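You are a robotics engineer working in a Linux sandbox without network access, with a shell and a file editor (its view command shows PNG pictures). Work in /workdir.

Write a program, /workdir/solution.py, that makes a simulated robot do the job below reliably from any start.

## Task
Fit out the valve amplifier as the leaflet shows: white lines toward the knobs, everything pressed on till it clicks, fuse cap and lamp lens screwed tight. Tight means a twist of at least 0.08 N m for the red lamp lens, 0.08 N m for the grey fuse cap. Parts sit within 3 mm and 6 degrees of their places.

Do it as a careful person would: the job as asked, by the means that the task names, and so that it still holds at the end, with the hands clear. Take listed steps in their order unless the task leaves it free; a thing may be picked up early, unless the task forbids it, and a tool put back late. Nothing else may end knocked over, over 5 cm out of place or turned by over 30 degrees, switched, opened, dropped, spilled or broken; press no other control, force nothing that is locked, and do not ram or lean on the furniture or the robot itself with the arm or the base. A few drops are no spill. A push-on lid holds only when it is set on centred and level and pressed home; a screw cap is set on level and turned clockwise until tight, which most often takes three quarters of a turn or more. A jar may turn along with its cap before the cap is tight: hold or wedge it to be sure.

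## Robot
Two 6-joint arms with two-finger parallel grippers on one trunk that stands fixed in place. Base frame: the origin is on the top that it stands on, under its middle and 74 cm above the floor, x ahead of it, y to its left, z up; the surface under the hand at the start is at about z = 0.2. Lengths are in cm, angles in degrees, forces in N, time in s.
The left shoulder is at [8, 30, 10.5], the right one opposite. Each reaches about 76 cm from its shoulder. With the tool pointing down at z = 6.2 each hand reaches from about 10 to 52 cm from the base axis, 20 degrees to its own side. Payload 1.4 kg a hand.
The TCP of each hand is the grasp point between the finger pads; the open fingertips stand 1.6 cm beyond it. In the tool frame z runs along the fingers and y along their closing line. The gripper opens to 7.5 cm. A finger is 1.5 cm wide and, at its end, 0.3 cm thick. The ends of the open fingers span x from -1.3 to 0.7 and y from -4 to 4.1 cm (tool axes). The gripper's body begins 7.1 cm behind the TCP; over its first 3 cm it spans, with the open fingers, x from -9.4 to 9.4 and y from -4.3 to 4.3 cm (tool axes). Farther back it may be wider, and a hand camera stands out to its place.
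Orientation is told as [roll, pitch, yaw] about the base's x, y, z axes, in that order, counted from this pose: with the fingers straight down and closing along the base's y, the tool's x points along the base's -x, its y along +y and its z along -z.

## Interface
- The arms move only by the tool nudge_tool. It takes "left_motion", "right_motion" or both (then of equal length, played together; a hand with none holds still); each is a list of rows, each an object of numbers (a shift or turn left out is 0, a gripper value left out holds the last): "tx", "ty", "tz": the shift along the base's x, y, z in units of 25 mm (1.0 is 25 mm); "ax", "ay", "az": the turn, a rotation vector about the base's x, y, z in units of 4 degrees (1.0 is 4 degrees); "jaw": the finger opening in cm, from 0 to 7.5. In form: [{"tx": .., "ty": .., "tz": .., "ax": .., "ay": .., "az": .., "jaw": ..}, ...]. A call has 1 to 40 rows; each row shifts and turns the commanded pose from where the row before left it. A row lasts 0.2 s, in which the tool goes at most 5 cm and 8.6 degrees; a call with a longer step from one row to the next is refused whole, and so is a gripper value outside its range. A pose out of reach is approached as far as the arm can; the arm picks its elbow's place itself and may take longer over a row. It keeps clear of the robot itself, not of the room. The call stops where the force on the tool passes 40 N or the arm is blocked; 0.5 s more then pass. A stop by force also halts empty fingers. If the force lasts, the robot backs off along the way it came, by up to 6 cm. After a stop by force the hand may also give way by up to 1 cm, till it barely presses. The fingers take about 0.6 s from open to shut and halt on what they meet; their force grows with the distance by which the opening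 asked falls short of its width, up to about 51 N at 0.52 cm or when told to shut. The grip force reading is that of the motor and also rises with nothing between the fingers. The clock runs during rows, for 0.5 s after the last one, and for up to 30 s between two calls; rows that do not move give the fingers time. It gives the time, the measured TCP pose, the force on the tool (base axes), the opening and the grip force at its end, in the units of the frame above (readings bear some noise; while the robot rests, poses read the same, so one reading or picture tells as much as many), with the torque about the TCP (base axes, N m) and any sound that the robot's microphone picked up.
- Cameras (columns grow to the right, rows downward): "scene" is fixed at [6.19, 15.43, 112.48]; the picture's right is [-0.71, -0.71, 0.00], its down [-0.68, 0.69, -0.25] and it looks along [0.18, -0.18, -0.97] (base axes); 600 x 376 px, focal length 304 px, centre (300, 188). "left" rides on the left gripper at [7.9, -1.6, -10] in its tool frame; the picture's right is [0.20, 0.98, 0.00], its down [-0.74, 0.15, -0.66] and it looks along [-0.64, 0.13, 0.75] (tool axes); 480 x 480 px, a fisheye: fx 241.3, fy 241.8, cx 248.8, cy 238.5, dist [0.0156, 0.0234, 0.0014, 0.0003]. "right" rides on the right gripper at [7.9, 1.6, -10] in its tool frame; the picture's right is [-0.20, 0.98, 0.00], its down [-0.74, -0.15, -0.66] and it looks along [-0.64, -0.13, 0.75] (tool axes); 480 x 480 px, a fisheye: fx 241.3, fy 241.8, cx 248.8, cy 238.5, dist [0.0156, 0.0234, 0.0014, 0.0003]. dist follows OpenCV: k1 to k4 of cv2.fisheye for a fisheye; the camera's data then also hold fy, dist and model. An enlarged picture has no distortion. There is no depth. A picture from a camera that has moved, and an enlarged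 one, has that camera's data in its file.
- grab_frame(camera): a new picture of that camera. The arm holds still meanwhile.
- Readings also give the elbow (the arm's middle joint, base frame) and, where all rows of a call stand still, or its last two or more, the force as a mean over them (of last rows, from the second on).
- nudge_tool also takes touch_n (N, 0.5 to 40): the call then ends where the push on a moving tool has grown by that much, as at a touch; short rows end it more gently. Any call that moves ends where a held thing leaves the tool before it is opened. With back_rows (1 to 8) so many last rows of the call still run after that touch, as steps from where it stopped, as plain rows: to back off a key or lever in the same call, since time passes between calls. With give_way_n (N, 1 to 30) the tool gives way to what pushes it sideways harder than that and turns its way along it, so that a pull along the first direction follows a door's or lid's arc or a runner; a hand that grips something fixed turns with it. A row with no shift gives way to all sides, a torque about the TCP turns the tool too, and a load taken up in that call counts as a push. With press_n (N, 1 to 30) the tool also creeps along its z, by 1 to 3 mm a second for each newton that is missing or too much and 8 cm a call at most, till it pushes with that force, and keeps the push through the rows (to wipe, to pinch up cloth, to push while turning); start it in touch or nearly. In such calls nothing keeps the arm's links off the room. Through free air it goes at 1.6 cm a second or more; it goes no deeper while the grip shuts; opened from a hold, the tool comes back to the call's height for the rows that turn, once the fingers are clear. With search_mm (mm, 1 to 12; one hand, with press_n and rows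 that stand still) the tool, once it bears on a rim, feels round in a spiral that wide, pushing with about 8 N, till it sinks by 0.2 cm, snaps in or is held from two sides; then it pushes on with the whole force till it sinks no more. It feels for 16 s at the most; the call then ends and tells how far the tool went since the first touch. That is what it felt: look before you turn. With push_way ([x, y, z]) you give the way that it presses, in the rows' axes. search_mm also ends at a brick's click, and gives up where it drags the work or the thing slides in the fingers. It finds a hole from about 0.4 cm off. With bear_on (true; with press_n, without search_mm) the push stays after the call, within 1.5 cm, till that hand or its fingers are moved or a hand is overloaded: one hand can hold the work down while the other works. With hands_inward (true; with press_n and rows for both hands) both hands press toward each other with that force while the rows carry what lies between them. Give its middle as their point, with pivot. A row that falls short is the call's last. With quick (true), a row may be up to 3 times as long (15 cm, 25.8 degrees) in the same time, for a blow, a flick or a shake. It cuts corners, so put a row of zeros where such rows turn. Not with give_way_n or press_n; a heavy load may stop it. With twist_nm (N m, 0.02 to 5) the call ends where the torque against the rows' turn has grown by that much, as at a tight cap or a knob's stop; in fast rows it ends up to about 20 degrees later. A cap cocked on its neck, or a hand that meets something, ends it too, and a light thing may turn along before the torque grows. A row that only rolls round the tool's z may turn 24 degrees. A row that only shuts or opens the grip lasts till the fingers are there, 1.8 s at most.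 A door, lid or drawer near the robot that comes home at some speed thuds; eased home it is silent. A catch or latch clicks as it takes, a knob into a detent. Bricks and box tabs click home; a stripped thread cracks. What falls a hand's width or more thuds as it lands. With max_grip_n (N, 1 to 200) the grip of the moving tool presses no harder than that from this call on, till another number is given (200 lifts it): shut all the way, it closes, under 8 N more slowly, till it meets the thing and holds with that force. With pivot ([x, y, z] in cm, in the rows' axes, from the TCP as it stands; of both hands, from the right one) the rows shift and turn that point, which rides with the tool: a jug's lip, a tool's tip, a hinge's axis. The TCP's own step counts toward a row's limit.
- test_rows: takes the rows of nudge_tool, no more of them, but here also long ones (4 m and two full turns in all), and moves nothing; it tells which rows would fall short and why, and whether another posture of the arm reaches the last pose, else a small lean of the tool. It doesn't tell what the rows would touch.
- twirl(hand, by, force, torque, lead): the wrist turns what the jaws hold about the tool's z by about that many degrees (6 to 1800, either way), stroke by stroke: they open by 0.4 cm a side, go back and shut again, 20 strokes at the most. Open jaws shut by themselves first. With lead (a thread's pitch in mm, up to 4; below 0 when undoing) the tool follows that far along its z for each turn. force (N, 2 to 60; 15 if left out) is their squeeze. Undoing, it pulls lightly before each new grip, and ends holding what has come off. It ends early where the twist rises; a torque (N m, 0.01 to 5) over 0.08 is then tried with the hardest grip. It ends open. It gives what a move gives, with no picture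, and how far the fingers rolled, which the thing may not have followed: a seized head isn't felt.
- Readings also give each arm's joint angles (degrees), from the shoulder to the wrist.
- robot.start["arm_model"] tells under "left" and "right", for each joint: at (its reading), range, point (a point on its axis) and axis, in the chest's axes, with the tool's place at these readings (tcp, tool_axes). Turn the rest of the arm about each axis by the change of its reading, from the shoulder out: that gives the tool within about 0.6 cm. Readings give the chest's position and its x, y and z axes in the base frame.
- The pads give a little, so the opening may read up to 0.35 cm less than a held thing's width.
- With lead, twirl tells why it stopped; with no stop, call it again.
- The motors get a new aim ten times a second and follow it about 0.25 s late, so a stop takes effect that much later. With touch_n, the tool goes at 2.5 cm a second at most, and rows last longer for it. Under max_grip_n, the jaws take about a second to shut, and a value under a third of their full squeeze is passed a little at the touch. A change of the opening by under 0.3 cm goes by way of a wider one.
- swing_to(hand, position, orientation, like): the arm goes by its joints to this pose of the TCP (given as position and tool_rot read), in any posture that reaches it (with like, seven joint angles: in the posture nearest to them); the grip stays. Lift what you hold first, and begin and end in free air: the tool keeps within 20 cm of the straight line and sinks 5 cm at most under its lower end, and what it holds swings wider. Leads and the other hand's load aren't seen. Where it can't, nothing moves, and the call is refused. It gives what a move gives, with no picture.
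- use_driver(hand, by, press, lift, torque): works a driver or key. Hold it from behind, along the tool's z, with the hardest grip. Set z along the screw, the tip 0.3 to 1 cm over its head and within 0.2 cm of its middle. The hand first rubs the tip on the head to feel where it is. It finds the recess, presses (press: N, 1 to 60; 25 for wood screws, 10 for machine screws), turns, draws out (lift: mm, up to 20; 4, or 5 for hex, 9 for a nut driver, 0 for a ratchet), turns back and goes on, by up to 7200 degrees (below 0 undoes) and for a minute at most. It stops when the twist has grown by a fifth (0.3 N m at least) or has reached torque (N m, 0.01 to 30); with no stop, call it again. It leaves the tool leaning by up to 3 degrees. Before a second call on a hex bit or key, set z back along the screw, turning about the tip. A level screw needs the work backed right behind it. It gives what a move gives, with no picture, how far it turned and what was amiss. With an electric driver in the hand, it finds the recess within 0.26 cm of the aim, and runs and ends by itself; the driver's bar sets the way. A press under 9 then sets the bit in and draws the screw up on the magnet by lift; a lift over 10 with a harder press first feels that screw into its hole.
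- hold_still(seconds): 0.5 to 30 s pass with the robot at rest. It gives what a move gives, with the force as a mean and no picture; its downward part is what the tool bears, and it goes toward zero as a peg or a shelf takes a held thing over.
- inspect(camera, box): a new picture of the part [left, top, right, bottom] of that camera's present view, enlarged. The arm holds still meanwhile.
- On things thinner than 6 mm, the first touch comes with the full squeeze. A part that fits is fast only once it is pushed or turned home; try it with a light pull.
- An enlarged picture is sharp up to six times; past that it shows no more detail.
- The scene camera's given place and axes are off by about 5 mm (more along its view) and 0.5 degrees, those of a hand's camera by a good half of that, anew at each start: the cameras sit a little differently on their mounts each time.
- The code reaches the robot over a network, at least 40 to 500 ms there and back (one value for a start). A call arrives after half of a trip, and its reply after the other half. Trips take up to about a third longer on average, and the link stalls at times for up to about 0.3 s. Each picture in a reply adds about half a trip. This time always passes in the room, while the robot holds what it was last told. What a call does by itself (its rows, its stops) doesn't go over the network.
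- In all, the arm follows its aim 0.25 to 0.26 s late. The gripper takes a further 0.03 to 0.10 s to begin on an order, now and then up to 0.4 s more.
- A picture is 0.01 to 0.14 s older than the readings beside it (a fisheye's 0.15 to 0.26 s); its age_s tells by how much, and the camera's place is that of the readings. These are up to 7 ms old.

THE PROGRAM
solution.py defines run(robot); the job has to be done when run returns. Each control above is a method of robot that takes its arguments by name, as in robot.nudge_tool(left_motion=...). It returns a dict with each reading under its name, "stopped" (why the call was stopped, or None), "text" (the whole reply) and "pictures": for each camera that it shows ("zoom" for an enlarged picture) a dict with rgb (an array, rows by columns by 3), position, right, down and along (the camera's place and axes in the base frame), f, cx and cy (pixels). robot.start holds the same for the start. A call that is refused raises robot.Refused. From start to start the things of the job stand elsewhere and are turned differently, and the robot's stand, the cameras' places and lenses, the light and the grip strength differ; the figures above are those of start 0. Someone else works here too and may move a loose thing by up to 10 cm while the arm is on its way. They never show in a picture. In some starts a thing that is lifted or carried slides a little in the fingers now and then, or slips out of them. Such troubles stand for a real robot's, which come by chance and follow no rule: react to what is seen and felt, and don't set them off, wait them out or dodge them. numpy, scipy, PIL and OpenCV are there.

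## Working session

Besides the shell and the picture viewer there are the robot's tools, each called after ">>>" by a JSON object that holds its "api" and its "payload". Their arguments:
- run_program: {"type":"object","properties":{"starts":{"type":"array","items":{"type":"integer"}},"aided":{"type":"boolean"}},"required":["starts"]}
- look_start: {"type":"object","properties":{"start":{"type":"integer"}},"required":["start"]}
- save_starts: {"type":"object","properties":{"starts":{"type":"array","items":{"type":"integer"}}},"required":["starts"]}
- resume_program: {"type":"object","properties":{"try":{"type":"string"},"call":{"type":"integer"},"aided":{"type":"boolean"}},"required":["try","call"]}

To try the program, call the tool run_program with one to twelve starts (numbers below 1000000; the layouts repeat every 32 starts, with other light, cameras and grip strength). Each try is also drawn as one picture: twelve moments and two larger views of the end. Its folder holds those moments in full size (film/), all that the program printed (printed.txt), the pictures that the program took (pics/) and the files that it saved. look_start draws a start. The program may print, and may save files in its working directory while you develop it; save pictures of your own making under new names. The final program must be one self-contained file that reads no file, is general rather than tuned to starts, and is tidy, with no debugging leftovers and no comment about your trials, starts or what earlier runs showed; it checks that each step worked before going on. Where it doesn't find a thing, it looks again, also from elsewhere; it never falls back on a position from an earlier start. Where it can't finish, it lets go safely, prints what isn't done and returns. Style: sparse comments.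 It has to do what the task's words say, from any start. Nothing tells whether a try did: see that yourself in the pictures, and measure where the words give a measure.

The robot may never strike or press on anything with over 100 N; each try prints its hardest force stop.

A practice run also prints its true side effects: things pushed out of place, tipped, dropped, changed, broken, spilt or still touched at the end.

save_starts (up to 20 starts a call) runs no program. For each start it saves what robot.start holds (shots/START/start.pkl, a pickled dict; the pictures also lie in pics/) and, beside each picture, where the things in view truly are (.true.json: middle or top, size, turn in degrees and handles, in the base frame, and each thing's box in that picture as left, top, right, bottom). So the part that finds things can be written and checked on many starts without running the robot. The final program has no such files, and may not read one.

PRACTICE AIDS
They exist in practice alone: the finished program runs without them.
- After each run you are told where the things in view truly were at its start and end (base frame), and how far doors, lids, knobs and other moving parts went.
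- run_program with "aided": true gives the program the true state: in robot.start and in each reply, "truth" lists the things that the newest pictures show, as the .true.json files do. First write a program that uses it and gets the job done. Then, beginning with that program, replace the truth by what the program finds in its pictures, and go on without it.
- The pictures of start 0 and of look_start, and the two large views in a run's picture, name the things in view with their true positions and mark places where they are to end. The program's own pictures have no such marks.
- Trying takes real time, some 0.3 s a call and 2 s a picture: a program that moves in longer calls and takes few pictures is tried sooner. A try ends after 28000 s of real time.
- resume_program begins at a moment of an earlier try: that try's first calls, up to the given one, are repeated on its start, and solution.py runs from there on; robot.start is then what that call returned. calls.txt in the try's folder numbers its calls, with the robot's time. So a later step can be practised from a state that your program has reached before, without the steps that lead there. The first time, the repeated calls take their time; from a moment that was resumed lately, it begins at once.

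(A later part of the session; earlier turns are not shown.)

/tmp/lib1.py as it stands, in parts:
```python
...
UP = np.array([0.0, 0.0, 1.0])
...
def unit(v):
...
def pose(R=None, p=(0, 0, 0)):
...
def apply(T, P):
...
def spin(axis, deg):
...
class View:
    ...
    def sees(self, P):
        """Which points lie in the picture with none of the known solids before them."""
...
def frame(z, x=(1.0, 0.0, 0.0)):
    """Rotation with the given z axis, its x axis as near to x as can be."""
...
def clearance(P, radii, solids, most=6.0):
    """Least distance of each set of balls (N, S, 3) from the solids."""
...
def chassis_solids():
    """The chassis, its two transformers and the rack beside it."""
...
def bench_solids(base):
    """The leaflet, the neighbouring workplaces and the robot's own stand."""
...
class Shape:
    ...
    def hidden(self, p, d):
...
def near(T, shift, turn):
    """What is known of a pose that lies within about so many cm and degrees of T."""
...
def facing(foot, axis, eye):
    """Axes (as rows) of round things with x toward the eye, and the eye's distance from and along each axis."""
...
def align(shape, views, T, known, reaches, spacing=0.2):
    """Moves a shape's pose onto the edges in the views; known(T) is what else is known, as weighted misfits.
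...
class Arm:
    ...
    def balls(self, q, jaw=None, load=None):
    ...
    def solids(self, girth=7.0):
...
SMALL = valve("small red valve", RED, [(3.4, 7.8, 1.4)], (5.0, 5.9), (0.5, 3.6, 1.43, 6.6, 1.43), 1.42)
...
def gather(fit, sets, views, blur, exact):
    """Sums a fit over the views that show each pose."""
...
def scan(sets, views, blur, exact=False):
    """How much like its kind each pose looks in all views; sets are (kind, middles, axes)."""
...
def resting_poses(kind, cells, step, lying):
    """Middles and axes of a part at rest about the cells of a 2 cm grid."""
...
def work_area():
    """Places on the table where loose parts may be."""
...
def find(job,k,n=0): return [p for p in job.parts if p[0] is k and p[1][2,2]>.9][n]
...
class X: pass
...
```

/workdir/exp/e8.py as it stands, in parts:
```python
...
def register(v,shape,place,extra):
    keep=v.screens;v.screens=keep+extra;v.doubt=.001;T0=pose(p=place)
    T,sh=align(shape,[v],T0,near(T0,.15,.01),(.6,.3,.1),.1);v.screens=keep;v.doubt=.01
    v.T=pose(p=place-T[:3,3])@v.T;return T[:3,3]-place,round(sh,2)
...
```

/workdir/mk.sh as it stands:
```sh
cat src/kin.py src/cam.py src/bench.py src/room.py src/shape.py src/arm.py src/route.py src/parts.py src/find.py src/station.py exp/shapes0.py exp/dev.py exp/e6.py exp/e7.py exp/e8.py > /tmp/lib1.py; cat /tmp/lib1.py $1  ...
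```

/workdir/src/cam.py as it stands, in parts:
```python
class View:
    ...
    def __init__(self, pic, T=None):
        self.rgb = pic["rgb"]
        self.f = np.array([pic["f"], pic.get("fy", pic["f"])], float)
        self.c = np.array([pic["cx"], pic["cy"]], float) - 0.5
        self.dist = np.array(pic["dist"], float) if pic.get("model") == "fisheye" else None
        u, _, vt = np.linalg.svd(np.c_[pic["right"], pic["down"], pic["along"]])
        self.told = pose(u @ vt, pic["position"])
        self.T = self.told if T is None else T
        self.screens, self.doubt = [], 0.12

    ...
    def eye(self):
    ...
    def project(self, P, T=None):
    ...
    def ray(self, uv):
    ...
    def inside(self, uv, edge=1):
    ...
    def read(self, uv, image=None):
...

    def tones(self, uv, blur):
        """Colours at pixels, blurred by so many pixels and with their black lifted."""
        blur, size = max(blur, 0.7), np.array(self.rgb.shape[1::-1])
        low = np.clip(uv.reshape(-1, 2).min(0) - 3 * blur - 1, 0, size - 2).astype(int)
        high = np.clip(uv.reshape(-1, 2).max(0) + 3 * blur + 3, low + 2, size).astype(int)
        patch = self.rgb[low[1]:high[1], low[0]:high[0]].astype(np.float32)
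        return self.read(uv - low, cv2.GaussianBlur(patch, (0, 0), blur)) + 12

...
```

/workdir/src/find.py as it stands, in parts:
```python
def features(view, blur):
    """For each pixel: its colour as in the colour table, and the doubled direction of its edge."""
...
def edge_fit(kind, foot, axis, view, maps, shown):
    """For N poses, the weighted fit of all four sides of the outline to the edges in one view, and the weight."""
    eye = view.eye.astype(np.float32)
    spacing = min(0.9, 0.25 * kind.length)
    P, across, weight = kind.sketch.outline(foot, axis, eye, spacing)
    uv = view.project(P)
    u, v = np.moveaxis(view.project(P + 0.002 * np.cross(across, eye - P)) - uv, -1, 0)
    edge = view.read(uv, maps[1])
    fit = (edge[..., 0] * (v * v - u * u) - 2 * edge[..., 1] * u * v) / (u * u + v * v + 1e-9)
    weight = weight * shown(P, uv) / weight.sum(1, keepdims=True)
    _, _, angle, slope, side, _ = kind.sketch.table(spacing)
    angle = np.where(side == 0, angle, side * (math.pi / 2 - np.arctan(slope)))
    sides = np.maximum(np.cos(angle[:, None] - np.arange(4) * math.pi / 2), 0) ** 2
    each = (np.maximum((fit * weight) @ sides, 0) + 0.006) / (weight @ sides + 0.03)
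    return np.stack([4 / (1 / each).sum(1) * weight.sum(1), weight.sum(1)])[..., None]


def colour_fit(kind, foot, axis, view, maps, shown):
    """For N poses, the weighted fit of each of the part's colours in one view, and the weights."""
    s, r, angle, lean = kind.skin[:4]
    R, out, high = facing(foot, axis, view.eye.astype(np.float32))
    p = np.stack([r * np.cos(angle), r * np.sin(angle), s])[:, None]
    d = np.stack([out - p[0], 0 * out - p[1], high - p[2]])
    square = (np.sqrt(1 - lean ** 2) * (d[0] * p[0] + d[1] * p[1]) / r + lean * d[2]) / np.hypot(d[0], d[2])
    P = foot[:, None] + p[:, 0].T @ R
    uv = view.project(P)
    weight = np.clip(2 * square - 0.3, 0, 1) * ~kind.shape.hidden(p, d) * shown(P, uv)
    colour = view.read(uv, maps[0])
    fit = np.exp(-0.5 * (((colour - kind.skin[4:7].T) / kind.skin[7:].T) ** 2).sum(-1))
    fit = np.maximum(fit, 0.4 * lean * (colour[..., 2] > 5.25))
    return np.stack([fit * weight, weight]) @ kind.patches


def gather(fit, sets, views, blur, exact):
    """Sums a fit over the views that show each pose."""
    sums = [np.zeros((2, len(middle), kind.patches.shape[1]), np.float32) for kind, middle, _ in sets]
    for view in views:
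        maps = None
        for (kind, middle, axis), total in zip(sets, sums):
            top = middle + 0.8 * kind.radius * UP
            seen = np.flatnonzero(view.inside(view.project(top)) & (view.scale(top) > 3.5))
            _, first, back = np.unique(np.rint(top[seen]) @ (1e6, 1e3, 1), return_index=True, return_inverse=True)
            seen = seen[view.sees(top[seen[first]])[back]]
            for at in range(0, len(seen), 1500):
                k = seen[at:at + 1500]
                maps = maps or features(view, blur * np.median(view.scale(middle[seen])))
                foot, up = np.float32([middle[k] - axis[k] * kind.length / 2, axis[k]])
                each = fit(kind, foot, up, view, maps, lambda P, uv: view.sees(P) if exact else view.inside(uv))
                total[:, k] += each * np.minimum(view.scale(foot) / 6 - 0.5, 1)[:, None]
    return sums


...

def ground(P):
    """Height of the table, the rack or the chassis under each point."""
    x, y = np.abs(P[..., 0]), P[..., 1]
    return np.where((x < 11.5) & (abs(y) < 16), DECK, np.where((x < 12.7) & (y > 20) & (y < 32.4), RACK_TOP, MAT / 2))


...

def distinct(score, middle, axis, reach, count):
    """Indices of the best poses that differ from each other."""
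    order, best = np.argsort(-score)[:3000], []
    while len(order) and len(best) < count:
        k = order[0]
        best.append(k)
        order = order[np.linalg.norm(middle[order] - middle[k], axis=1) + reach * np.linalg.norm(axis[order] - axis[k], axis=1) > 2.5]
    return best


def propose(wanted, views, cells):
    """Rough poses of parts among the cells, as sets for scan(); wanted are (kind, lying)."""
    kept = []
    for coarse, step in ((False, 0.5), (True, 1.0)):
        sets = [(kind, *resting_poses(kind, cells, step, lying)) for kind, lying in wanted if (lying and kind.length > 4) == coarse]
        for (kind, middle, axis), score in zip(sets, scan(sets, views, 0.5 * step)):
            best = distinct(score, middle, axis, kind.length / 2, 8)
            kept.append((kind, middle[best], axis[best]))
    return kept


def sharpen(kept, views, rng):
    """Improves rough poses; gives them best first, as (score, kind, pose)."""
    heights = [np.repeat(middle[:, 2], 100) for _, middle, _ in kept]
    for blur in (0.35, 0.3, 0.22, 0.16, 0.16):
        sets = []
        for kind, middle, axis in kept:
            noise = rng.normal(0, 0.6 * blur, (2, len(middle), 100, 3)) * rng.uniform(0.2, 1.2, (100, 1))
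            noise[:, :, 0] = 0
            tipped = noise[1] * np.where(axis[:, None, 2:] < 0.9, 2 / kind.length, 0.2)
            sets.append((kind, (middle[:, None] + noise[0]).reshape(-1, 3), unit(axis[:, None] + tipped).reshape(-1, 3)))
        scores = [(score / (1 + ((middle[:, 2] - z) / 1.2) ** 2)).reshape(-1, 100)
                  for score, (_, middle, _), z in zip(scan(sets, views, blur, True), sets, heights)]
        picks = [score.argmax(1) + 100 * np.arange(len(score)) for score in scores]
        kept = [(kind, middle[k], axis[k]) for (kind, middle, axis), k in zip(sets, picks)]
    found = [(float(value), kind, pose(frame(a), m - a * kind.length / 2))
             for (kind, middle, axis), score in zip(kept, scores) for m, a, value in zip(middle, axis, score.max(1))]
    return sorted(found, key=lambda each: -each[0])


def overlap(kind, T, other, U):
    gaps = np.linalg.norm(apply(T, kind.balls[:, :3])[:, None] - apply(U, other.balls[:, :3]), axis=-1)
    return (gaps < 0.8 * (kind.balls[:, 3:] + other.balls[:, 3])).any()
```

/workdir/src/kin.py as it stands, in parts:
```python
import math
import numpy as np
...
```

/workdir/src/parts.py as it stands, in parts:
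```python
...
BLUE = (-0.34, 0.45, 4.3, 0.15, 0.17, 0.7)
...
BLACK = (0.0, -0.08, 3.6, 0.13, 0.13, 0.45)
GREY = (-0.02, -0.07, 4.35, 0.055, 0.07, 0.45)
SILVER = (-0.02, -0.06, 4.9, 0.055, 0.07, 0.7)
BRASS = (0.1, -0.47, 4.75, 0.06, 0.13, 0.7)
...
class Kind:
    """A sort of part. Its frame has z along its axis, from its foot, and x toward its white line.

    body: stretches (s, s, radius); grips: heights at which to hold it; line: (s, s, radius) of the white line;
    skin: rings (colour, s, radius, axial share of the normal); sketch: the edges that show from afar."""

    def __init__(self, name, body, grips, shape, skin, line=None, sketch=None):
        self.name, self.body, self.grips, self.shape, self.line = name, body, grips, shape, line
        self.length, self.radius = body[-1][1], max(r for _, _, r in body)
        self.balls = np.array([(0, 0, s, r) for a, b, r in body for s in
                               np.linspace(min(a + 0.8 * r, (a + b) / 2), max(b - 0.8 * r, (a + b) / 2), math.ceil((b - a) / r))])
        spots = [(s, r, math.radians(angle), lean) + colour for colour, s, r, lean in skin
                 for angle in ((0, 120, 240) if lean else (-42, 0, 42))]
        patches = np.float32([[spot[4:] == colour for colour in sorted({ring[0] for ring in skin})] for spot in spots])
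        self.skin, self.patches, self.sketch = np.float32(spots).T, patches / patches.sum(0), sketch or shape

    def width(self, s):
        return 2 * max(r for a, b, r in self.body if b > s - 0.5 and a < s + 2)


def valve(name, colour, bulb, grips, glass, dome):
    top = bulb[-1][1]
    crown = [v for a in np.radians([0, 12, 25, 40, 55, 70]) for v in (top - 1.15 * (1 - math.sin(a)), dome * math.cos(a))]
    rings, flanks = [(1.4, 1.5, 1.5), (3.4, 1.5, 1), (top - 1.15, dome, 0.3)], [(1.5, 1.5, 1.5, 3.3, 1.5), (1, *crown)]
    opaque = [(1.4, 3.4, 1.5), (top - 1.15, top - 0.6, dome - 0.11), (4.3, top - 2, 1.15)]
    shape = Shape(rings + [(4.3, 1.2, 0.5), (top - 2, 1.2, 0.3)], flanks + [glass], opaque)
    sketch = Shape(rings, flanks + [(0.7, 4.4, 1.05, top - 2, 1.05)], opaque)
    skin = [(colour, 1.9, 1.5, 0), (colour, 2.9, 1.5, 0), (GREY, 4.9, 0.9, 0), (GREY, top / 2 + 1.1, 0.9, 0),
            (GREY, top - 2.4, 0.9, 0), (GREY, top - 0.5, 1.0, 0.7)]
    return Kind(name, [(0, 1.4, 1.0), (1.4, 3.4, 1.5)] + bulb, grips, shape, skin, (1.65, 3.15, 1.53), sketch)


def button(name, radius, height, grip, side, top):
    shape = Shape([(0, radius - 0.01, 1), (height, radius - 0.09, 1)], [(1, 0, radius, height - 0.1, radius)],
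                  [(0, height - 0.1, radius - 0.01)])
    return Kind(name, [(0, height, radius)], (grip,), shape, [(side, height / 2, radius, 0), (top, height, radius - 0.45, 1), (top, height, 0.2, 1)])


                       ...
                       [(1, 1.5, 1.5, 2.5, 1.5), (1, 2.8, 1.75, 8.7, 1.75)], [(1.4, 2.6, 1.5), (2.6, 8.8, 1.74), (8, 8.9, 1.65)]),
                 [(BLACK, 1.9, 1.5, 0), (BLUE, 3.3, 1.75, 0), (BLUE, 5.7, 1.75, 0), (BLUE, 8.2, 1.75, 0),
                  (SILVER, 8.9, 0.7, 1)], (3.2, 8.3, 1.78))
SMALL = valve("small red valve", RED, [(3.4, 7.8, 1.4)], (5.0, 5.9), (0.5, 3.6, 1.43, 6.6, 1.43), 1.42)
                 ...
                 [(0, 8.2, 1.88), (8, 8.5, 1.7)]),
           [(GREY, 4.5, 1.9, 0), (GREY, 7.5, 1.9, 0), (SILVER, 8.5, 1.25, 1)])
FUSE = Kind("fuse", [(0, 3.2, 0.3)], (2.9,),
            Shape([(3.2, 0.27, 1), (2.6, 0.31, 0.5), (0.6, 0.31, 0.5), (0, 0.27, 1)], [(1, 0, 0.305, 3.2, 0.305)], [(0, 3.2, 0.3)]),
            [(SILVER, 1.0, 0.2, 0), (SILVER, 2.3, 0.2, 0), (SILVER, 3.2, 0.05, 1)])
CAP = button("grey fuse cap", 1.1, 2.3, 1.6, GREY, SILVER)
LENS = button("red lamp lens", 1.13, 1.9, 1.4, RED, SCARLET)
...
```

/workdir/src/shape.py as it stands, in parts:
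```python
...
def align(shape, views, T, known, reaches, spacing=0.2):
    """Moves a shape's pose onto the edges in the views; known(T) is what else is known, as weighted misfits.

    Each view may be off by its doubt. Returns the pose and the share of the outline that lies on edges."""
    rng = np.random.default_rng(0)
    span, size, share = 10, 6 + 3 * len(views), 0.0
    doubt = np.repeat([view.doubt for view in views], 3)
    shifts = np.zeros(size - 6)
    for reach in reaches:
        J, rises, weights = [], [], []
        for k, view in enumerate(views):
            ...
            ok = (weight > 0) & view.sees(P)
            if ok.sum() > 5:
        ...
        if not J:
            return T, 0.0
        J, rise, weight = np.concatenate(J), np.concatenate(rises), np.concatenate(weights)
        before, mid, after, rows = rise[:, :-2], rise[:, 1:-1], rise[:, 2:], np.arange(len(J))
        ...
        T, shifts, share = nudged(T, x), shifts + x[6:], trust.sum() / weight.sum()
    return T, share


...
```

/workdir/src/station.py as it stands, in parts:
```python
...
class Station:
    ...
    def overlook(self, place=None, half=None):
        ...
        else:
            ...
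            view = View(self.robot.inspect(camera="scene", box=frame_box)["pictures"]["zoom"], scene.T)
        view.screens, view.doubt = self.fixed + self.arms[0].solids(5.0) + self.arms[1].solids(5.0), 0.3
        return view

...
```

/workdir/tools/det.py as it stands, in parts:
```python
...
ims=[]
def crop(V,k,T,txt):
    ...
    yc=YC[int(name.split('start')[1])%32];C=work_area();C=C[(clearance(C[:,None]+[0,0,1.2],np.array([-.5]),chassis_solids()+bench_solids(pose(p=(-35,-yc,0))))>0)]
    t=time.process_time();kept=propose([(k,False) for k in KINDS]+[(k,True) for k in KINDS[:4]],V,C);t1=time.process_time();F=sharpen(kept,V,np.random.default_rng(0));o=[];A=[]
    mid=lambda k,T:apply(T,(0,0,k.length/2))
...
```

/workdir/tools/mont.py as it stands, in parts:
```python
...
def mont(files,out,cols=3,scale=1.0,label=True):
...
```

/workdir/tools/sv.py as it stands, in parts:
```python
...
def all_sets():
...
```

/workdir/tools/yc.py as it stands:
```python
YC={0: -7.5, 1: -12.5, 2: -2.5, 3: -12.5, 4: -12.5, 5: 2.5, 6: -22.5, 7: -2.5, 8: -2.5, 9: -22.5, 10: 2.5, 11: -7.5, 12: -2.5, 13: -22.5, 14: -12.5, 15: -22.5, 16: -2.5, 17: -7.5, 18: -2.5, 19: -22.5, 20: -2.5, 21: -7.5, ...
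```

View /tmp/a.png

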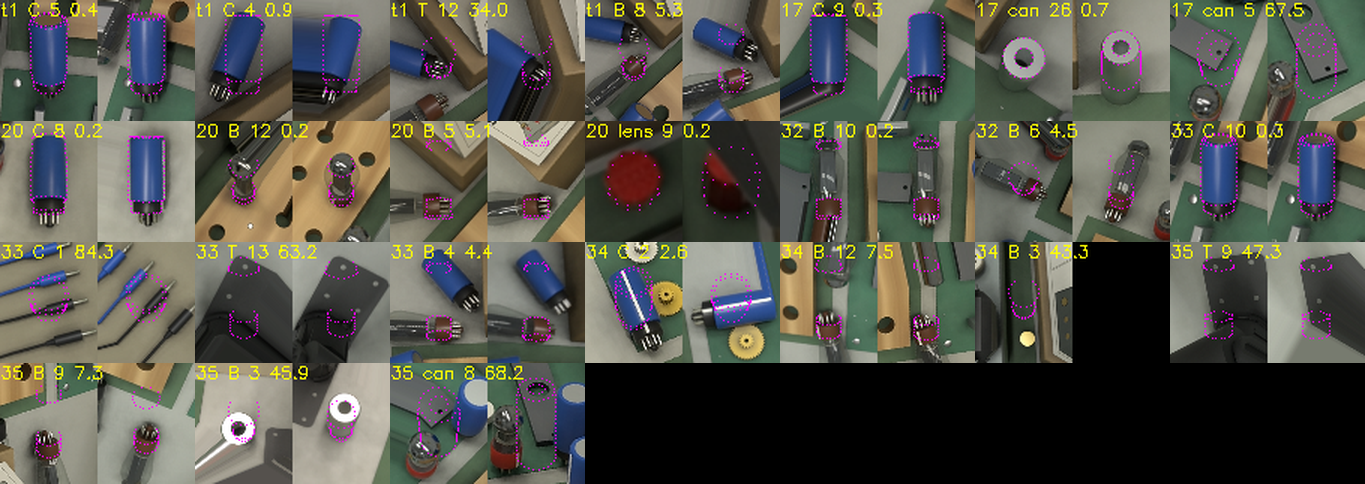

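```bash
cd /workdir && cat > /tmp/a.py <<'E'
import sys;sys.path[:0]=['tools']
from sv import *
for name,V,P,d in all_sets():
    yc=YC[int(name.split('start')[1])%32];C=work_area();C=C[(clearance(C[:,None]+[0,0,1.2],np.array([-.5]),chassis_solids()+bench_solids(pose(p=(-35,-yc,0))))>0)]
    for k,T,t in P:
        if t<30 or k is SMALL: continue
        c=apply(T,UP*k.length/2);ax=(spin(2,np.arange(0,360,2.))@spin(1,t))[:,:,2];S=[(k,c+0*ax,ax)];s=scan(S,V,.2,True)[0];i=s.argmax();S=[(k,c[None],ax[i:i+1])]
        f,w=gather(colour_fit,S,V,.2,True)[0][:,0];e=[gather(edge_fit,S,V,b,True)[0][:,0,0] for b in (.2,.5)]
        m,a=resting_poses(k,C[np.linalg.norm(C-c,axis=1)<5],1.,True);r=scan([(k,m,a)],V,.5)[0];j=r.argmax()
        print(name[-2:],k.name[:5],c.round(),'az',2*i,round(math.degrees(math.atan2(T[1,2],T[0,2]))%360),'s %.2f'%s[i],'col',f/(w+1e-3),w.round(1),'edge',*['%.2f'%(x[0]/x[1]) for x in e],'coarse %.2f'%r[j],(m[j]-c).round(1),'%.1f'%(a[j]@ax[i]))
E
OMP_NUM_THREADS=1 python3 /tmp/a.py | sed -E 's/ +/ /g; s/([ \[-])0\./\1./g'
```

```text
t1 blue [11. 35. 3.] az 276 267 s .03 col [.74 .06 .44] [3. .6 2.9] edge .22 .20 coarse .03 [ .3 .5 -.1] 1.0
t1 blue [23. 27. 2.] az 40 36 s .04 col [.77 . .82] [2.8 . 2.7] edge .16 .18 coarse .04 [ . -.1 .2] 1.0
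t1 big b [17. 31. 2.] az 84 91 s .08 col [.84 .48] [.2 2. ] edge .18 .07 coarse .04 [ 3.1 -2.9 .3] .3
t1 tall [-12. 37. 2.] az 340 352 s .07 col [.46 .54] [.1 1. ] edge .23 .21 coarse .03 [ .5 .2 -.1] 1.0
17 blue [12. 38. 2.] az 308 305 s .07 col [.68 .49 .52] [3.2 . 2.9] edge .25 .30 coarse .06 [ .4 .4 -. ] 1.0
17 big b [-22. 17. 2.] az 318 318 s .07 col [.57 .58] [.2 2.6] edge .17 .21 coarse .05 [ .1 -.3 .3] 1.0
20 blue [-24. 15. 2.] az 290 112 s .08 col [.74 . .68] [1.9 . 2. ] edge .36 .45 coarse .09 [-.1 -.1 .2] 1.0
20 big b [20. 29. 2.] az 42 51 s .03 col [.73 .46] [.1 3. ] edge .10 .21 coarse .03 [ .1 -3.7 .3] .4
32 big b [ 4. 37. 2.] az 4 4 s .07 col [.76 .44] [.1 3.8] edge .16 .18 coarse .04 [-.1 .1 .2] 1.0
32 big b [21. 31. 2.] az 358 2 s .08 col [.72 .6 ] [.1 2.9] edge .19 .30 coarse .06 [.1 .1 .3] 1.0
33 blue [11. 35. 3.] az 276 267 s .10 col [.64 .24 .62] [3.5 1.5 3.5] edge .38 .29 coarse .03 [ .3 .5 -.1] 1.0
33 blue [23. 27. 2.] az 34 36 s .04 col [.84 . .8 ] [1.8 . 1.8] edge .17 .18 coarse .04 [ . -.1 .2] 1.0
33 big b [17. 31. 2.] az 84 91 s .06 col [.85 .54] [.2 3.2] edge .11 .08 coarse .05 [.1 .1 .3] 1.0
33 tall [-12. 37. 2.] az 352 352 s .12 col [.58 .66] [.2 2.8] edge .25 .29 coarse .07 [-3.5 2.2 -.1] -.4
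34 blue [-13. 40. 2.] az 92 268 s .06 col [.63 . .49] [3.4 . 3.8] edge .29 .19 coarse .02 [ .4 -.4 -. ] 1.0
34 big b [-1. 36. 2.] az 356 357 s .10 col [.82 .38] [.2 3.1] edge .23 .17 coarse .03 [-.4 -.1 .3] 1.0
34 big b [15. 35. 2.] az 8 197 s .02 col [. .5] [. 2.3] edge .10 .19 coarse .03 [-.7 .4 .3] 1.0
35 big b [24. 33. 2.] az 358 353 s .05 col [.91 .65] [. 2.2] edge .12 .20 coarse .05 [-1.9 -1.8 .3] .9
35 big b [-22. 19. 2.] az 82 266 s .09 col [.7 .35] [.2 5.5] edge .21 .18 coarse .04 [-1. .4 .3] 1.0
35 tall [18. 25. 2.] az 184 7 s .06 col [.45 .27] [.1 1. ] edge .28 .36 coarse .06 [-.3 -.3 .1] 1.0
```

```bash
cd /workdir && sed -i 's/(GREY, 4.9, 0.9, 0), (GREY, top \/ 2 + 1.1, 0.9, 0)/(GREY, 4.9, 1.15, 0), (GREY, top \/ 2 + 1.1, 1.15, 0)/; s/(GREY, top - 2.4, 0.9, 0)/(GREY, top - 2.4, 1.15, 0)/; s/else (-42, 0, 42)/else (-35, 0, 35)/' src/parts.py && sh mk.sh exp/r12.py && cat > /tmp/a.py <<'E'
import sys;sys.path[:0]=['tools']
from sv import *
for name,V,P,d in all_sets():
    E={0:[],1:[]}
    for k,T,t in P:
        if t>2 or k is FUSE: continue
        for v in V:
            if v.sees(apply(T,[[0,0,2],[0,0,k.length]])).all():
                sc=v.doubt>.2;v.doubt=.001;X,sh=align(k.shape,[v],T,near(T,.4,.01),(1,.4,.15));v.doubt=.3 if sc else .12
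                e=X[:3,3]-T[:3,3];u=unit(v.eye-T[:3,3]);e-=u*(u@e)
                if sh>.3: E[sc].append(np.linalg.norm(e))
    print(name,'hand',np.percentile(E[0],[50,80,100]),'scene',np.percentile(E[1],[50,80,100]))
E
OMP_NUM_THREADS=1 python3 /tmp/a.py; rm -f /tmp/a.png; OMP_NUM_THREADS=1 python3 tools/det.py
```

```text
015_start1 hand [0.09 0.12 0.28] scene [0.07 0.08 0.09]
015_start17 hand [0.28 0.35 0.41] scene [0.04 0.05 0.1 ]
015_start20 hand [0.1  0.13 0.23] scene [0.06 0.06 0.12]
019_start32 hand [0.15 0.34 0.41] scene [0.05 0.06 0.07]
019_start33 hand [0.14 0.27 0.41] scene [0.05 0.07 0.08]
019_start34 hand [0.16 0.25 0.29] scene [0.05 0.05 0.09]
019_start35 hand [0.28 0.73 0.87] scene [0.05 0.06 0.07]
015_start1 6+8s C:L5(.4) 1X r:26(.3) L21(.3) /5 T:L12X /11 B:11(.1) L7X /4 can:35(.1) 31(.1) /9 cap:34(.2) /17 lens:18(.3) /3 K:38(.1) /12 k:33(.1) 32(.1) /3 
015_start17 6+11s C:17(.3) L9(.3) /4 r:31(.3) 19(.4) T:12(.1) /L10 B:L14(.3) 13(.2) can:27(.7) 5X /4 cap:25(.4) /8 lens:16(.1) K:41(.2) /10 k:31(.4) 24(.2) /3 
015_start20 7+9s C:21(.1) L12(.3) r:25(.2) 20(.1) /3 T:L14(1.1) /L2 B:9(.3) L6X can:23(.1) 22(.1) /10 cap:31(.1) /18 lens:9(.2) /2 K:33(.3) /12 k:51(.2) 51(.2) /5 
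019_start32 9+13s C:34(.2) 24(.2) r:29(.3) 18(.1) T:12(.2) /L7 B:L12(.1) 5X /L5 can:27(.1) 19(.1) /8 cap:28(.1) /17 lens:28(.2) /5 K:22(.1) /13 k:25(.1) 21(.1) /7 
019_start33 10+13s C:L11(.2) 1X /0 r:41(.1) L24(.1) T:L18X /L14(.3) B:15(.1) 4X /L0 can:28(.1) 26(.2) /4 cap:35(.2) /17 lens:32(.2) K:34(.2) /14 k:27(.1) 23(.2) /4 
019_start34 9+13s C:30(.1) 2X /1 r:34(.1) 34(.2) T:13(.3) /6 B:L10(.2) 3X /1 can:32(.1) 32(.1) /7 cap:40(.2) /11 lens:32(.1) /1 K:34(.1) /14 k:46(.1) 19(.2) /5 
019_start35 11+21s C:25(.3) 23(.3) /L2 r:30(.1) 22(.3) /3 T:L16(.9) /L9 B:L10X 3X can:21(.3) 9X cap:18(.1) /16 lens:32(.6) K:26(.1) /8 k:47(.2) 14(.1) /1 
```

```bash
cd /workdir && python3 - <<'E'
s=open('src/shape.py').read()
s=s.replace("Returns the pose and the share of the outline that lies on edges.","Returns the pose, the share of the outline that lies on edges,\n    and how far the shape appears shifted in each view.")
s=s.replace("            return T, 0.0\n","            return T, 0.0, shifts.reshape(-1, 3)\n").replace("    return T, share\n","    return T, share, shifts.reshape(-1, 3)\n")
open('src/shape.py','w').write(s)
s=open('exp/e8.py').read().replace("T,sh=align","T,sh,_=align");open('exp/e8.py','w').write(s)
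s=open('src/find.py').read()
a=s.index("def gather");b=s.index("def ground")
s=s[:a]+'''def gather(fit, sets, views, blur):
    """Sums a fit over the views that show each pose; sets are (kind, middles, axes)."""
    sums = [np.zeros((2, len(middle), kind.patches.shape[1]), np.float32) for kind, middle, _ in sets]
    for view in views:
        maps = None
        for (kind, middle, axis), total in zip(sets, sums):
            top = middle + 0.8 * kind.radius * UP
            seen = np.flatnonzero(view.inside(view.project(top)) & (view.scale(top) > 4))
            _, first, back = np.unique(np.rint(top[seen]) @ (1e6, 1e3, 1), return_index=True, return_inverse=True)
            seen = seen[view.sees(top[seen[first]])[back]]
            for at in range(0, len(seen), 1500):
                k = seen[at:at + 1500]
                maps = maps or features(view, blur * np.median(view.scale(middle[seen])))
                foot, up = np.float32([middle[k] - axis[k] * kind.length / 2, axis[k]])
                total[:, k] += fit(kind, foot, up, view, maps, lambda P, uv: view.inside(uv)) / (1 + (view.doubt / blur) ** 2)
    return sums


def colour_score(sums):
    return np.sqrt(((sums[0] + 0.03) / (sums[1] + 0.1)).prod(1))


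def edge_score(sums):
    return sums[0, :, 0] / (sums[1, :, 0] + 0.35)


def likeness(kind, T, views, shifts):
    """How much like a part of this kind the views look at a pose: over 0.2 for most that are one."""
    colours, edges = np.zeros((2, 1, 1)), np.zeros((2, 1, 1))
    for view, shift in zip(views, shifts):
        foot, axis = np.float32([[T[:3, 3] + shift], [T[:3, 2]]])
        scale = min(14 / min(kind.radius, 1), view.scale(foot[0]))
        patch = view.patch(foot[0] + axis[0] * kind.length / 2, 0.6 * kind.length + 2, scale)
        given = kind, foot, axis, patch, features(patch, 2.0), lambda P, uv: view.sees(P)
        colours, edges = colours + colour_fit(*given), edges + edge_fit(*given)
    return float(colour_score(colours)[0] * edge_score(edges)[0])


'''+s[b:]
a=s.index("def distinct");b=s.index("def overlap")
s=s[:a]+'''def propose(wanted, views, cells):
    """Rough poses of parts among the cells, as (kind, pose); wanted are (kind, lying)."""
    rough = []
    for coarse, step in ((False, 0.5), (True, 1.0)):
        sets = [(kind, *resting_poses(kind, cells, step, lying)) for kind, lying in wanted if (lying and kind.length > 4) == coarse]
        colours = [colour_score(sums) for sums in gather(colour_fit, sets, views, 0.5 * step)]
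        picks = [np.argsort(-score)[:8000] for score in colours]
        sets = [(kind, middle[k], axis[k]) for (kind, middle, axis), k in zip(sets, picks)]
        for (kind, middle, axis), colour, k, edges in zip(sets, colours, picks, gather(edge_fit, sets, views, 0.5 * step)):
            score = colour[k] * edge_score(edges)
            least = 0.15 * score.max()
            for _ in range(8):
                k = score.argmax()
                if score[k] > least:
                    rough.append((kind, pose(frame(axis[k]), middle[k] - axis[k] * kind.length / 2)))
                score[(np.linalg.norm(middle - middle[k], axis=1) < 1.3 + 0.15 * kind.length) & (axis @ axis[k] > 0.6)] = 0
    return rough


def at_rest(kind, T, aside, up=0.3):
    """What is known of a part that rests about so many cm from a pose."""
    middle = pose(p=(0, 0, kind.length / 2))
    turn = (3, 3, 1) if abs(T[2, 2]) > 0.9 else (6, 6, 8)
    known = near(T @ middle, (aside, aside, up), turn)
    return lambda X: known(X @ middle)


def examine(kind, T, views):
    """Refines a rough pose in the views that show it best; gives its likeness and the pose."""
    spots = apply(T, kind.balls[:, :3]) + 0.7 * kind.radius * UP
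    worth = np.array([view.sees(spots).mean() * min(view.scale(spots[0]) - 4, 10) / (1 + view.doubt) for view in views])
    views = [views[k] for k in np.argsort(-worth)[:4] if worth[k] > 0.3 * worth.max()]
    T, _, shifts = align(kind.sketch, views, T, at_rest(kind, T, 0.4), (1.2, 0.5), 0.3 * min(kind.radius, 1))
    return likeness(kind, T, views, shifts), T


'''+s[b:]
open('src/find.py','w').write(s)
s=open('src/cam.py').read()
s=s.replace("[], 0.12","[], 0.3")
s=s.replace("    def tones(",'''    def patch(self, place, half, scale):
        """A small picture about a place, as if the camera had been turned to it."""
        view, size = copy.copy(self), round(half * scale)
        view.T, view.dist = pose(frame(place - self.eye), self.eye), None
        view.f, view.c = np.full(2, scale * np.linalg.norm(place - self.eye)), np.full(2, float(size))
        pixels = np.stack(np.meshgrid(*[np.arange(2.0 * size + 1)] * 2), -1)
        view.rgb = self.tones(self.project(self.eye + view.ray(pixels)), 0.4 * self.scale(place) / scale) - 12
        return view

    def tones(''')
open('src/cam.py','w').write(s)
s=open('src/kin.py').read().replace("import math","import copy\nimport math");open('src/kin.py','w').write(s)
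s=open('src/station.py').read().replace("solids(5.0), 0.3","solids(5.0), 0.07");open('src/station.py','w').write(s)
s=open('tools/det.py').read()
s=s.replace("F=sharpen(kept,V,np.random.default_rng(0))","F=sorted([(e[0],k,e[1]) for k,T in kept for e in [examine(k,T,V)]],key=lambda f:-f[0])")
s=s.replace("    t=time.process_time()","    for v in V: v.doubt=.07 if v.eye[2]>60 else .3\n    t=time.process_time()")
open('tools/det.py','w').write(s)
E
sh mk.sh exp/r12.py; rm -f /tmp/a.png; OMP_NUM_THREADS=1 python3 tools/det.py
```

```text
015_start1 5+3s C:L4(.4) L2(1.0) /2 r:L29(.2) 20(.1) /3 T:1X B:7(.1) L7(.1) /4 can:33(.1) 31(.1) cap:27(.1) /11 lens:20(.4) /1 K:37(.1) /18 k:31(.3) 31(.2) 
015_start17 6+3s C:13(.2) L11(.4) /3 r:35(.1) 20(.1) /L2 T:9(.2) /L9 B:8(.3) L6(.1) /L4 can:19(.1) 3X /1 cap:12(.2) /7 lens:14(.2) /2 K:35(.1) /18 k:39(.1) 22(.2) 
015_start20 7+3s C:13(.2) L11(.5) r:23(.1) 16(.1) /3 T:12(1.3) /L8 B:6(.0) 2X /L2 can:22(.1) 20(.1) /5 cap:27(.1) /7 lens:9(.1) /2 K:31(.1) /17 k:51(.1) 50(.2) 
019_start32 9+3s C:24(.3) 16(.4) /L0 r:25(.2) 18(.1) T:L9X /6(.0) B:L9(.1) L5X /4 can:29(.1) 19(.0) cap:25(.2) /9 lens:26(.0) K:34(.3) /19 k:24(.2) 19(.3) /6 
019_start33 10+3s C:L10(.3) L7(.4) /0 r:40(.1) L26(.1) T:L15(.2) /L10 B:L13X L12X /11(.0) can:27(.0) 20(.1) /3 cap:34(.2) /10 lens:40(.3) K:34(.3) /20 k:27(.2) 24(.3) /4 
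019_start34 9+3s C:11(.2) L0X /L0 r:42(.2) 28(.1) T:L10X /8(.0) B:L6X 3X /2 can:33(.1) 32(.1) /4 cap:38(.2) /12 lens:36(.3) K:36(.0) /19 k:43(.1) 27(.2) 
019_start35 11+4s C:18(.5) 15(.6) /L3 r:29(.1) 19(.2) T:L8(.2) /L8 B:L9(.4) L4X /2 can:25(.3) 24(.2) /5 cap:32(.1) /22 lens:49(.6) K:41(.2) /8 k:52(.2) 25(.3) 
```

View /tmp/a.png

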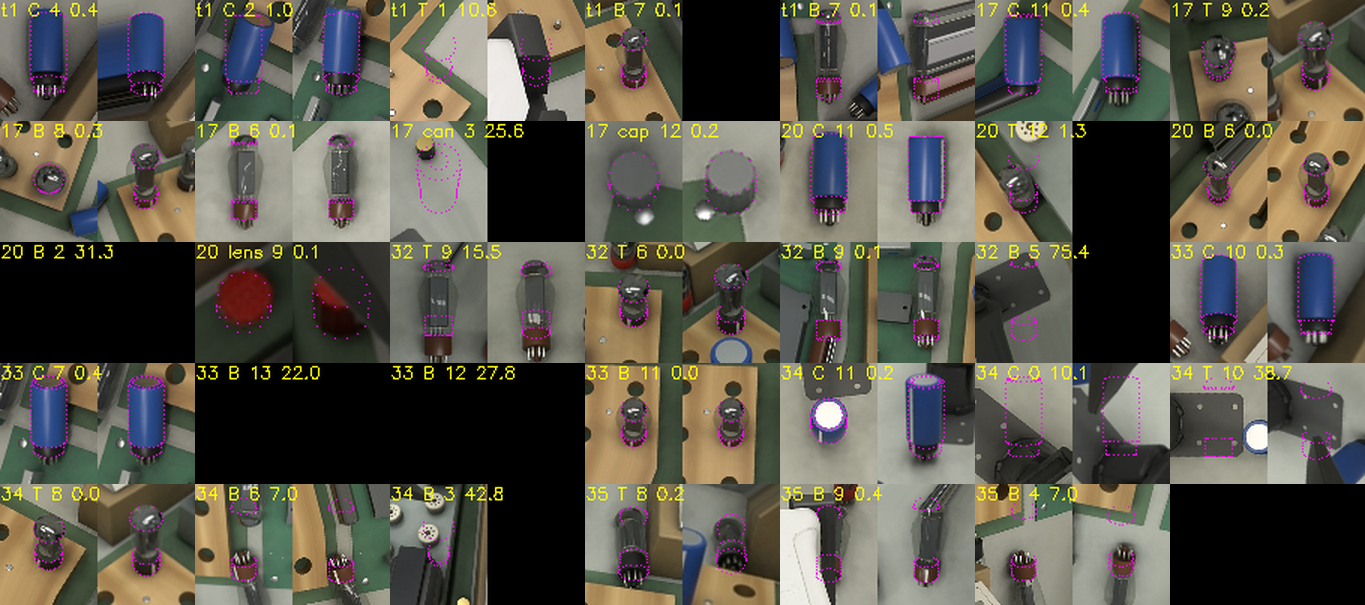

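```bash
cd /workdir && python3 - <<'E'
s=open('src/find.py').read()
a=s.index("def colour_fit");b=s.index("def gather")
s=s[:a]+'''def colour_fit(kind, foot, axis, view, maps, shown):
    """For N poses, how well each of the part's colours shows and stands out in one view, weighted, and the weights."""
    spot, normal, beside, tint, spread = kind.skin
    R, out, high = facing(foot, axis, view.eye.astype(np.float32))
    p = spot.T[:, None]
    d = np.stack([out, 0 * out, high]) - p
    P = foot[:, None] + spot @ R
    uv = view.project(P)
    square = (d * normal.T[:, None]).sum(0) / np.hypot(d[0], d[2])
    weight = np.clip(2 * square - 0.3, 0, 1) * ~kind.shape.hidden(p, d) * shown(P, uv)
    colour = view.read(uv, maps[0])
    fit = np.exp(-0.5 * (((colour - tint) / spread) ** 2).sum(-1))
    fit = np.maximum(fit, 0.4 * normal[:, 2] * (colour[..., 2] > 5.25))
    change = (colour - view.read(view.project(foot[:, None] + beside @ R), maps[0])) ** 2 @ np.float32((120, 120, 25))
    return np.stack([fit * weight * change / (change + 1), weight]) @ kind.patches


'''+s[b:]
s=s.replace("4 / (1 / each).sum(1)","4 / (1 / (each + 0.08)).sum(1)")
s=s.replace("np.sqrt(((sums[0] + 0.03) / (sums[1] + 0.1)).prod(1))","((sums[0] + 0.025) / (sums[1] + 0.1)).prod(1) ** (1.4 / sums.shape[2])")
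s=s.replace("return sums[0, :, 0] / (sums[1, :, 0] + 0.35)","return np.sqrt(sums[0, :, 0] / (sums[1, :, 0] + 0.35))")
s=s.replace("    T, _, shifts = align","    if worth.max() < 1:\n        return 0.0, T\n    T, _, shifts = align")
open('src/find.py','w').write(s)
s=open('src/parts.py').read()
a=s.index("        spots = [");b=s.index("    def width")
s=s[:a]+'''        spots = []
        for colour, s, r, lean, beside in skin:
            for angle in (45, 135, 225, 315) if lean else (-35, -12, 12, 35):
                way, out = spin(2, angle)[:, 0], spin(2, angle if lean else math.copysign(90, angle))[:, 0]
                spots.append((s * UP + r * way, lean * UP + math.sqrt(1 - lean ** 2) * way, s * UP + beside * out, colour[:3], colour[3:]))
        colours = [ring[0] for ring in skin]
        patches = np.float32([[colour == each for each in set(colours)] for colour in colours]).repeat(4, 0)
        self.skin, self.patches, self.sketch = np.float32(spots).swapaxes(0, 1), patches / patches.sum(0), sketch or shape

'''+s[b:]
s=s.replace("axial share of the normal); sketch","axial share of the normal, radius of what lies beside it);\n    sketch")
a=s.index("    skin = [(colour");b=s.index("    return Kind(name, [(0, 1.4")
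s=s[:a]+'''    skin = [(colour, 1.9, 1.5, 0, 2.1), (colour, 2.9, 1.5, 0, 2.1), (GREY, 4.9, 1.15, 0, 1.9), (GREY, top - 2.6, 1.15, 0, 1.9),
            (MIRROR, top - 0.55, 0.9, 0.75, 2.1)]
'''+s[b:]
s=s.replace("SILVER =","MIRROR = (-0.01, -0.06, 4.5, 0.05, 0.06, 0.55)\nSILVER =")
s=s.replace("[(side, height / 2, radius, 0), (top, height, radius - 0.45, 1), (top, height, 0.2, 1)])","skin)")
s=s.replace("    return Kind(name, [(0, height","    skin = [(side, height / 2, radius, 0, radius + 0.5), (top, height, radius - 0.4, 1, radius + 0.4), (top, height, 0.2, 1, radius + 0.4)]\n    return Kind(name, [(0, height")
a=s.index("[(BLACK, 1.9");b=s.index(", (3.2, 8.3")
s=s[:a]+"[(BLACK, 1.9, 1.5, 0, 2.1), (BLUE, 3.3, 1.75, 0, 2.3), (BLUE, 8.2, 1.75, 0, 2.3)]"+s[b:]
a=s.index("[(GREY, 4.5");b=s.index("FUSE =")
s=s[:a]+"[(GREY, 7.0, 1.9, 0, 2.5), (SILVER, 8.5, 1.25, 1, 2.3), (SILVER, 8.5, 1.25, 1, 0.2)])\n"+s[b:]
a=s.index("[(SILVER, 1.0");b=s.index("CAP = button")
s=s[:a]+"[(SILVER, 1.0, 0.3, 0, 0.8), (SILVER, 2.3, 0.3, 0, 0.8), (SILVER, 3.2, 0.05, 1, 0.7)])\n"+s[b:]
open('src/parts.py','w').write(s)
E
sh mk.sh exp/r12.py; rm -f /tmp/a.png; OMP_NUM_THREADS=1 python3 tools/det.py
```

```text
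015_start1 6+3s C:L36(.3) L33(.3) /L1 r:L40(.1) 37(.1) /5 T:L20(.3) /7 B:L20(.1) 10(.0) /1 can:38(.1) 31(.1) /8 cap:32(.0) /17 lens:16(.4) /1 K:40(.1) /14 k:31(.3) 30(.2) /1 
015_start17 8+3s C:L30(.4) 8X /6 r:46(.1) 34(.1) /7 T:14(.2) /L10 B:10(.3) L3X /2 can:25(.1) 12X /7 cap:24(.2) /20 lens:21(.2) /0 K:29(.1) /14 k:44(.1) 19(.2) /0 
015_start20 9+3s C:L34(.5) 14(.2) /3 r:24(.1) 21(.1) /5 T:13X /7 B:6(.1) 5X /5 can:25(.1) 22(.1) /15 cap:23(.1) /20 lens:10(.1) /0 K:30(.1) /12 k:61(.1) 61(.2) 
019_start32 11+4s C:24(.3) 15(.4) /L14 r:33(.2) 27(.1) /7 T:11(.1) /L7 B:L14(.3) L6X /L5 can:27(.1) 19(.0) /12 cap:26(.2) /14 lens:23(.0) /2 K:36(.3) /12 k:21(.2) 16(.3) /1 
019_start33 13+3s C:L39(.3) L35(.4) /10 r:44(.1) L35(.1) /L6 T:L19(.1) /L15 B:L21(.2) 14(.0) /4 can:31(.0) 23(.1) /14 cap:33(.2) /9 lens:44(.3) /0 K:37(.3) /14 k:27(.2) 26(.3) /1 
019_start34 12+3s C:L21(.1) 12(.2) /4 r:49(.2) 42(.1) /L1 T:14(.1) /L12 B:L15X L1X /L1 can:31(.1) 30(.1) /10 cap:38(.2) /21 lens:39(.3) /0 K:35(.0) /13 k:52(.1) 21(.2) 
019_start35 14+4s C:19(.5) 11(.6) /L4 r:39(.1) 25(.1) /L8 T:L17(.5) /L7 B:L17(.4) L7X /4 can:23(.3) 17(.2) /7 cap:35(.1) /21 lens:63(.5) K:46(.2) k:61(.2) 24(.3) 
```

```bash
cd /workdir && sed -i 's/for each in set(colours)/for each in dict.fromkeys(colours)/' src/parts.py && sh mk.sh exp/r12.py && cat > tools/det2.py <<'E'
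import sys;sys.path[:0]=['tools']
from sv import *
import lib1
exec(open('tools/det.py').read().split('for name,V')[0])
cs,es=lib1.colour_score,lib1.edge_score;L={}
def c2(s): L['c']=s;return cs(s)
def e2(s): L['e']=s;return es(s)
lib1.colour_score,lib1.edge_score=c2,e2
for name,V,P,d in all_sets():
    for v in V: v.doubt=.07 if v.eye[2]>60 else .3
    for k,T,t in P:
        if k is FUSE: continue
        c=apply(T,UP*k.length/2)
        if t>30:
            ax=(spin(2,np.arange(0,360,2.))@spin(1,t))[:,:,2];i=cs(gather(colour_fit,[(k,c+0*ax,ax)],V,.3)[0]).argmax();T=pose(frame(ax[i]),c-ax[i]*k.length/2)
        s,X=examine(k,T,V)
        if s<float(sys.argv[1]):
            f,w=L['c'][:,0];e=L['e'].ravel();print(name[-2:],SN[k],t,'%.2f'%s,f/(w+1e-3),w.round(1),'e %.2f'%(e[0]/e[1]),'off %.1f'%np.linalg.norm(X[:3,3]-T[:3,3]));ims.append(crop(V,k,X,name[-2:]+SN[k]))
mont(ims,'/tmp/a.png',7,1.5)
E
rm -f /tmp/a.png; OMP_NUM_THREADS=1 python3 tools/det2.py .17 | sed -E 's/ +/ /g; s/([ \[-])0\./\1./g'
```

```text
t1 B 0 .10 [.09 .23 .71] [1.1 .9 .7] e .61 off .0
t1 lens 0 .17 [. .46] [. 1.] e .84 off .4
17 C 0 .14 [.11 .65] [1.1 1.3] e .78 off .3
17 can 0 .04 [.05 . ] [.1 . ] e .37 off .2
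17 B 0 .11 [.12 .22 .79] [1.1 1.2 2.4] e .48 off .2
17 T 0 .15 [.18 .32 .78] [1.5 1.9 2.2] e .47 off .2
20 C 0 .15 [.13 .64] [.4 .4] e .76 off .3
20 B 84 .15 [.44 .6 . ] [3. 2.5 . ] e .32 off .7
20 B 0 .07 [.08 .1 .74] [1.1 1.4 2.1] e .52 off .1
20 T 14 .07 [.29 .29 .12] [.9 .9 .9] e .35 off .7
20 lens 0 .11 [.19 .41] [.8 2. ] e .49 off .1
32 C 0 .14 [.1 .65] [.5 .5] e .84 off .4
32 B 84 .15 [.57 .5 . ] [3. 3. .] e .30 off .7
32 T 0 .12 [.19 .38 .57] [1.1 1.3 1.3] e .35 off .1
32 k 0 .17 [.17 .62] [.8 2. ] e .77 off .2
33 B 0 .14 [.14 .32 .82] [1.3 1.5 2.2] e .50 off .1
34 C 0 .13 [. .47] [. .] e .80 off .2
34 B 84 .12 [.36 .56 . ] [3. 3.5 . ] e .27 off .5
34 B 85 .14 [.48 .65 . ] [2. 2. .] e .27 off .9
34 T 0 .14 [.15 .41 .72] [1.2 1.3 1.3] e .47 off .1
35 C 0 .11 [.11 .51] [1.8 2.5] e .76 off .6
```

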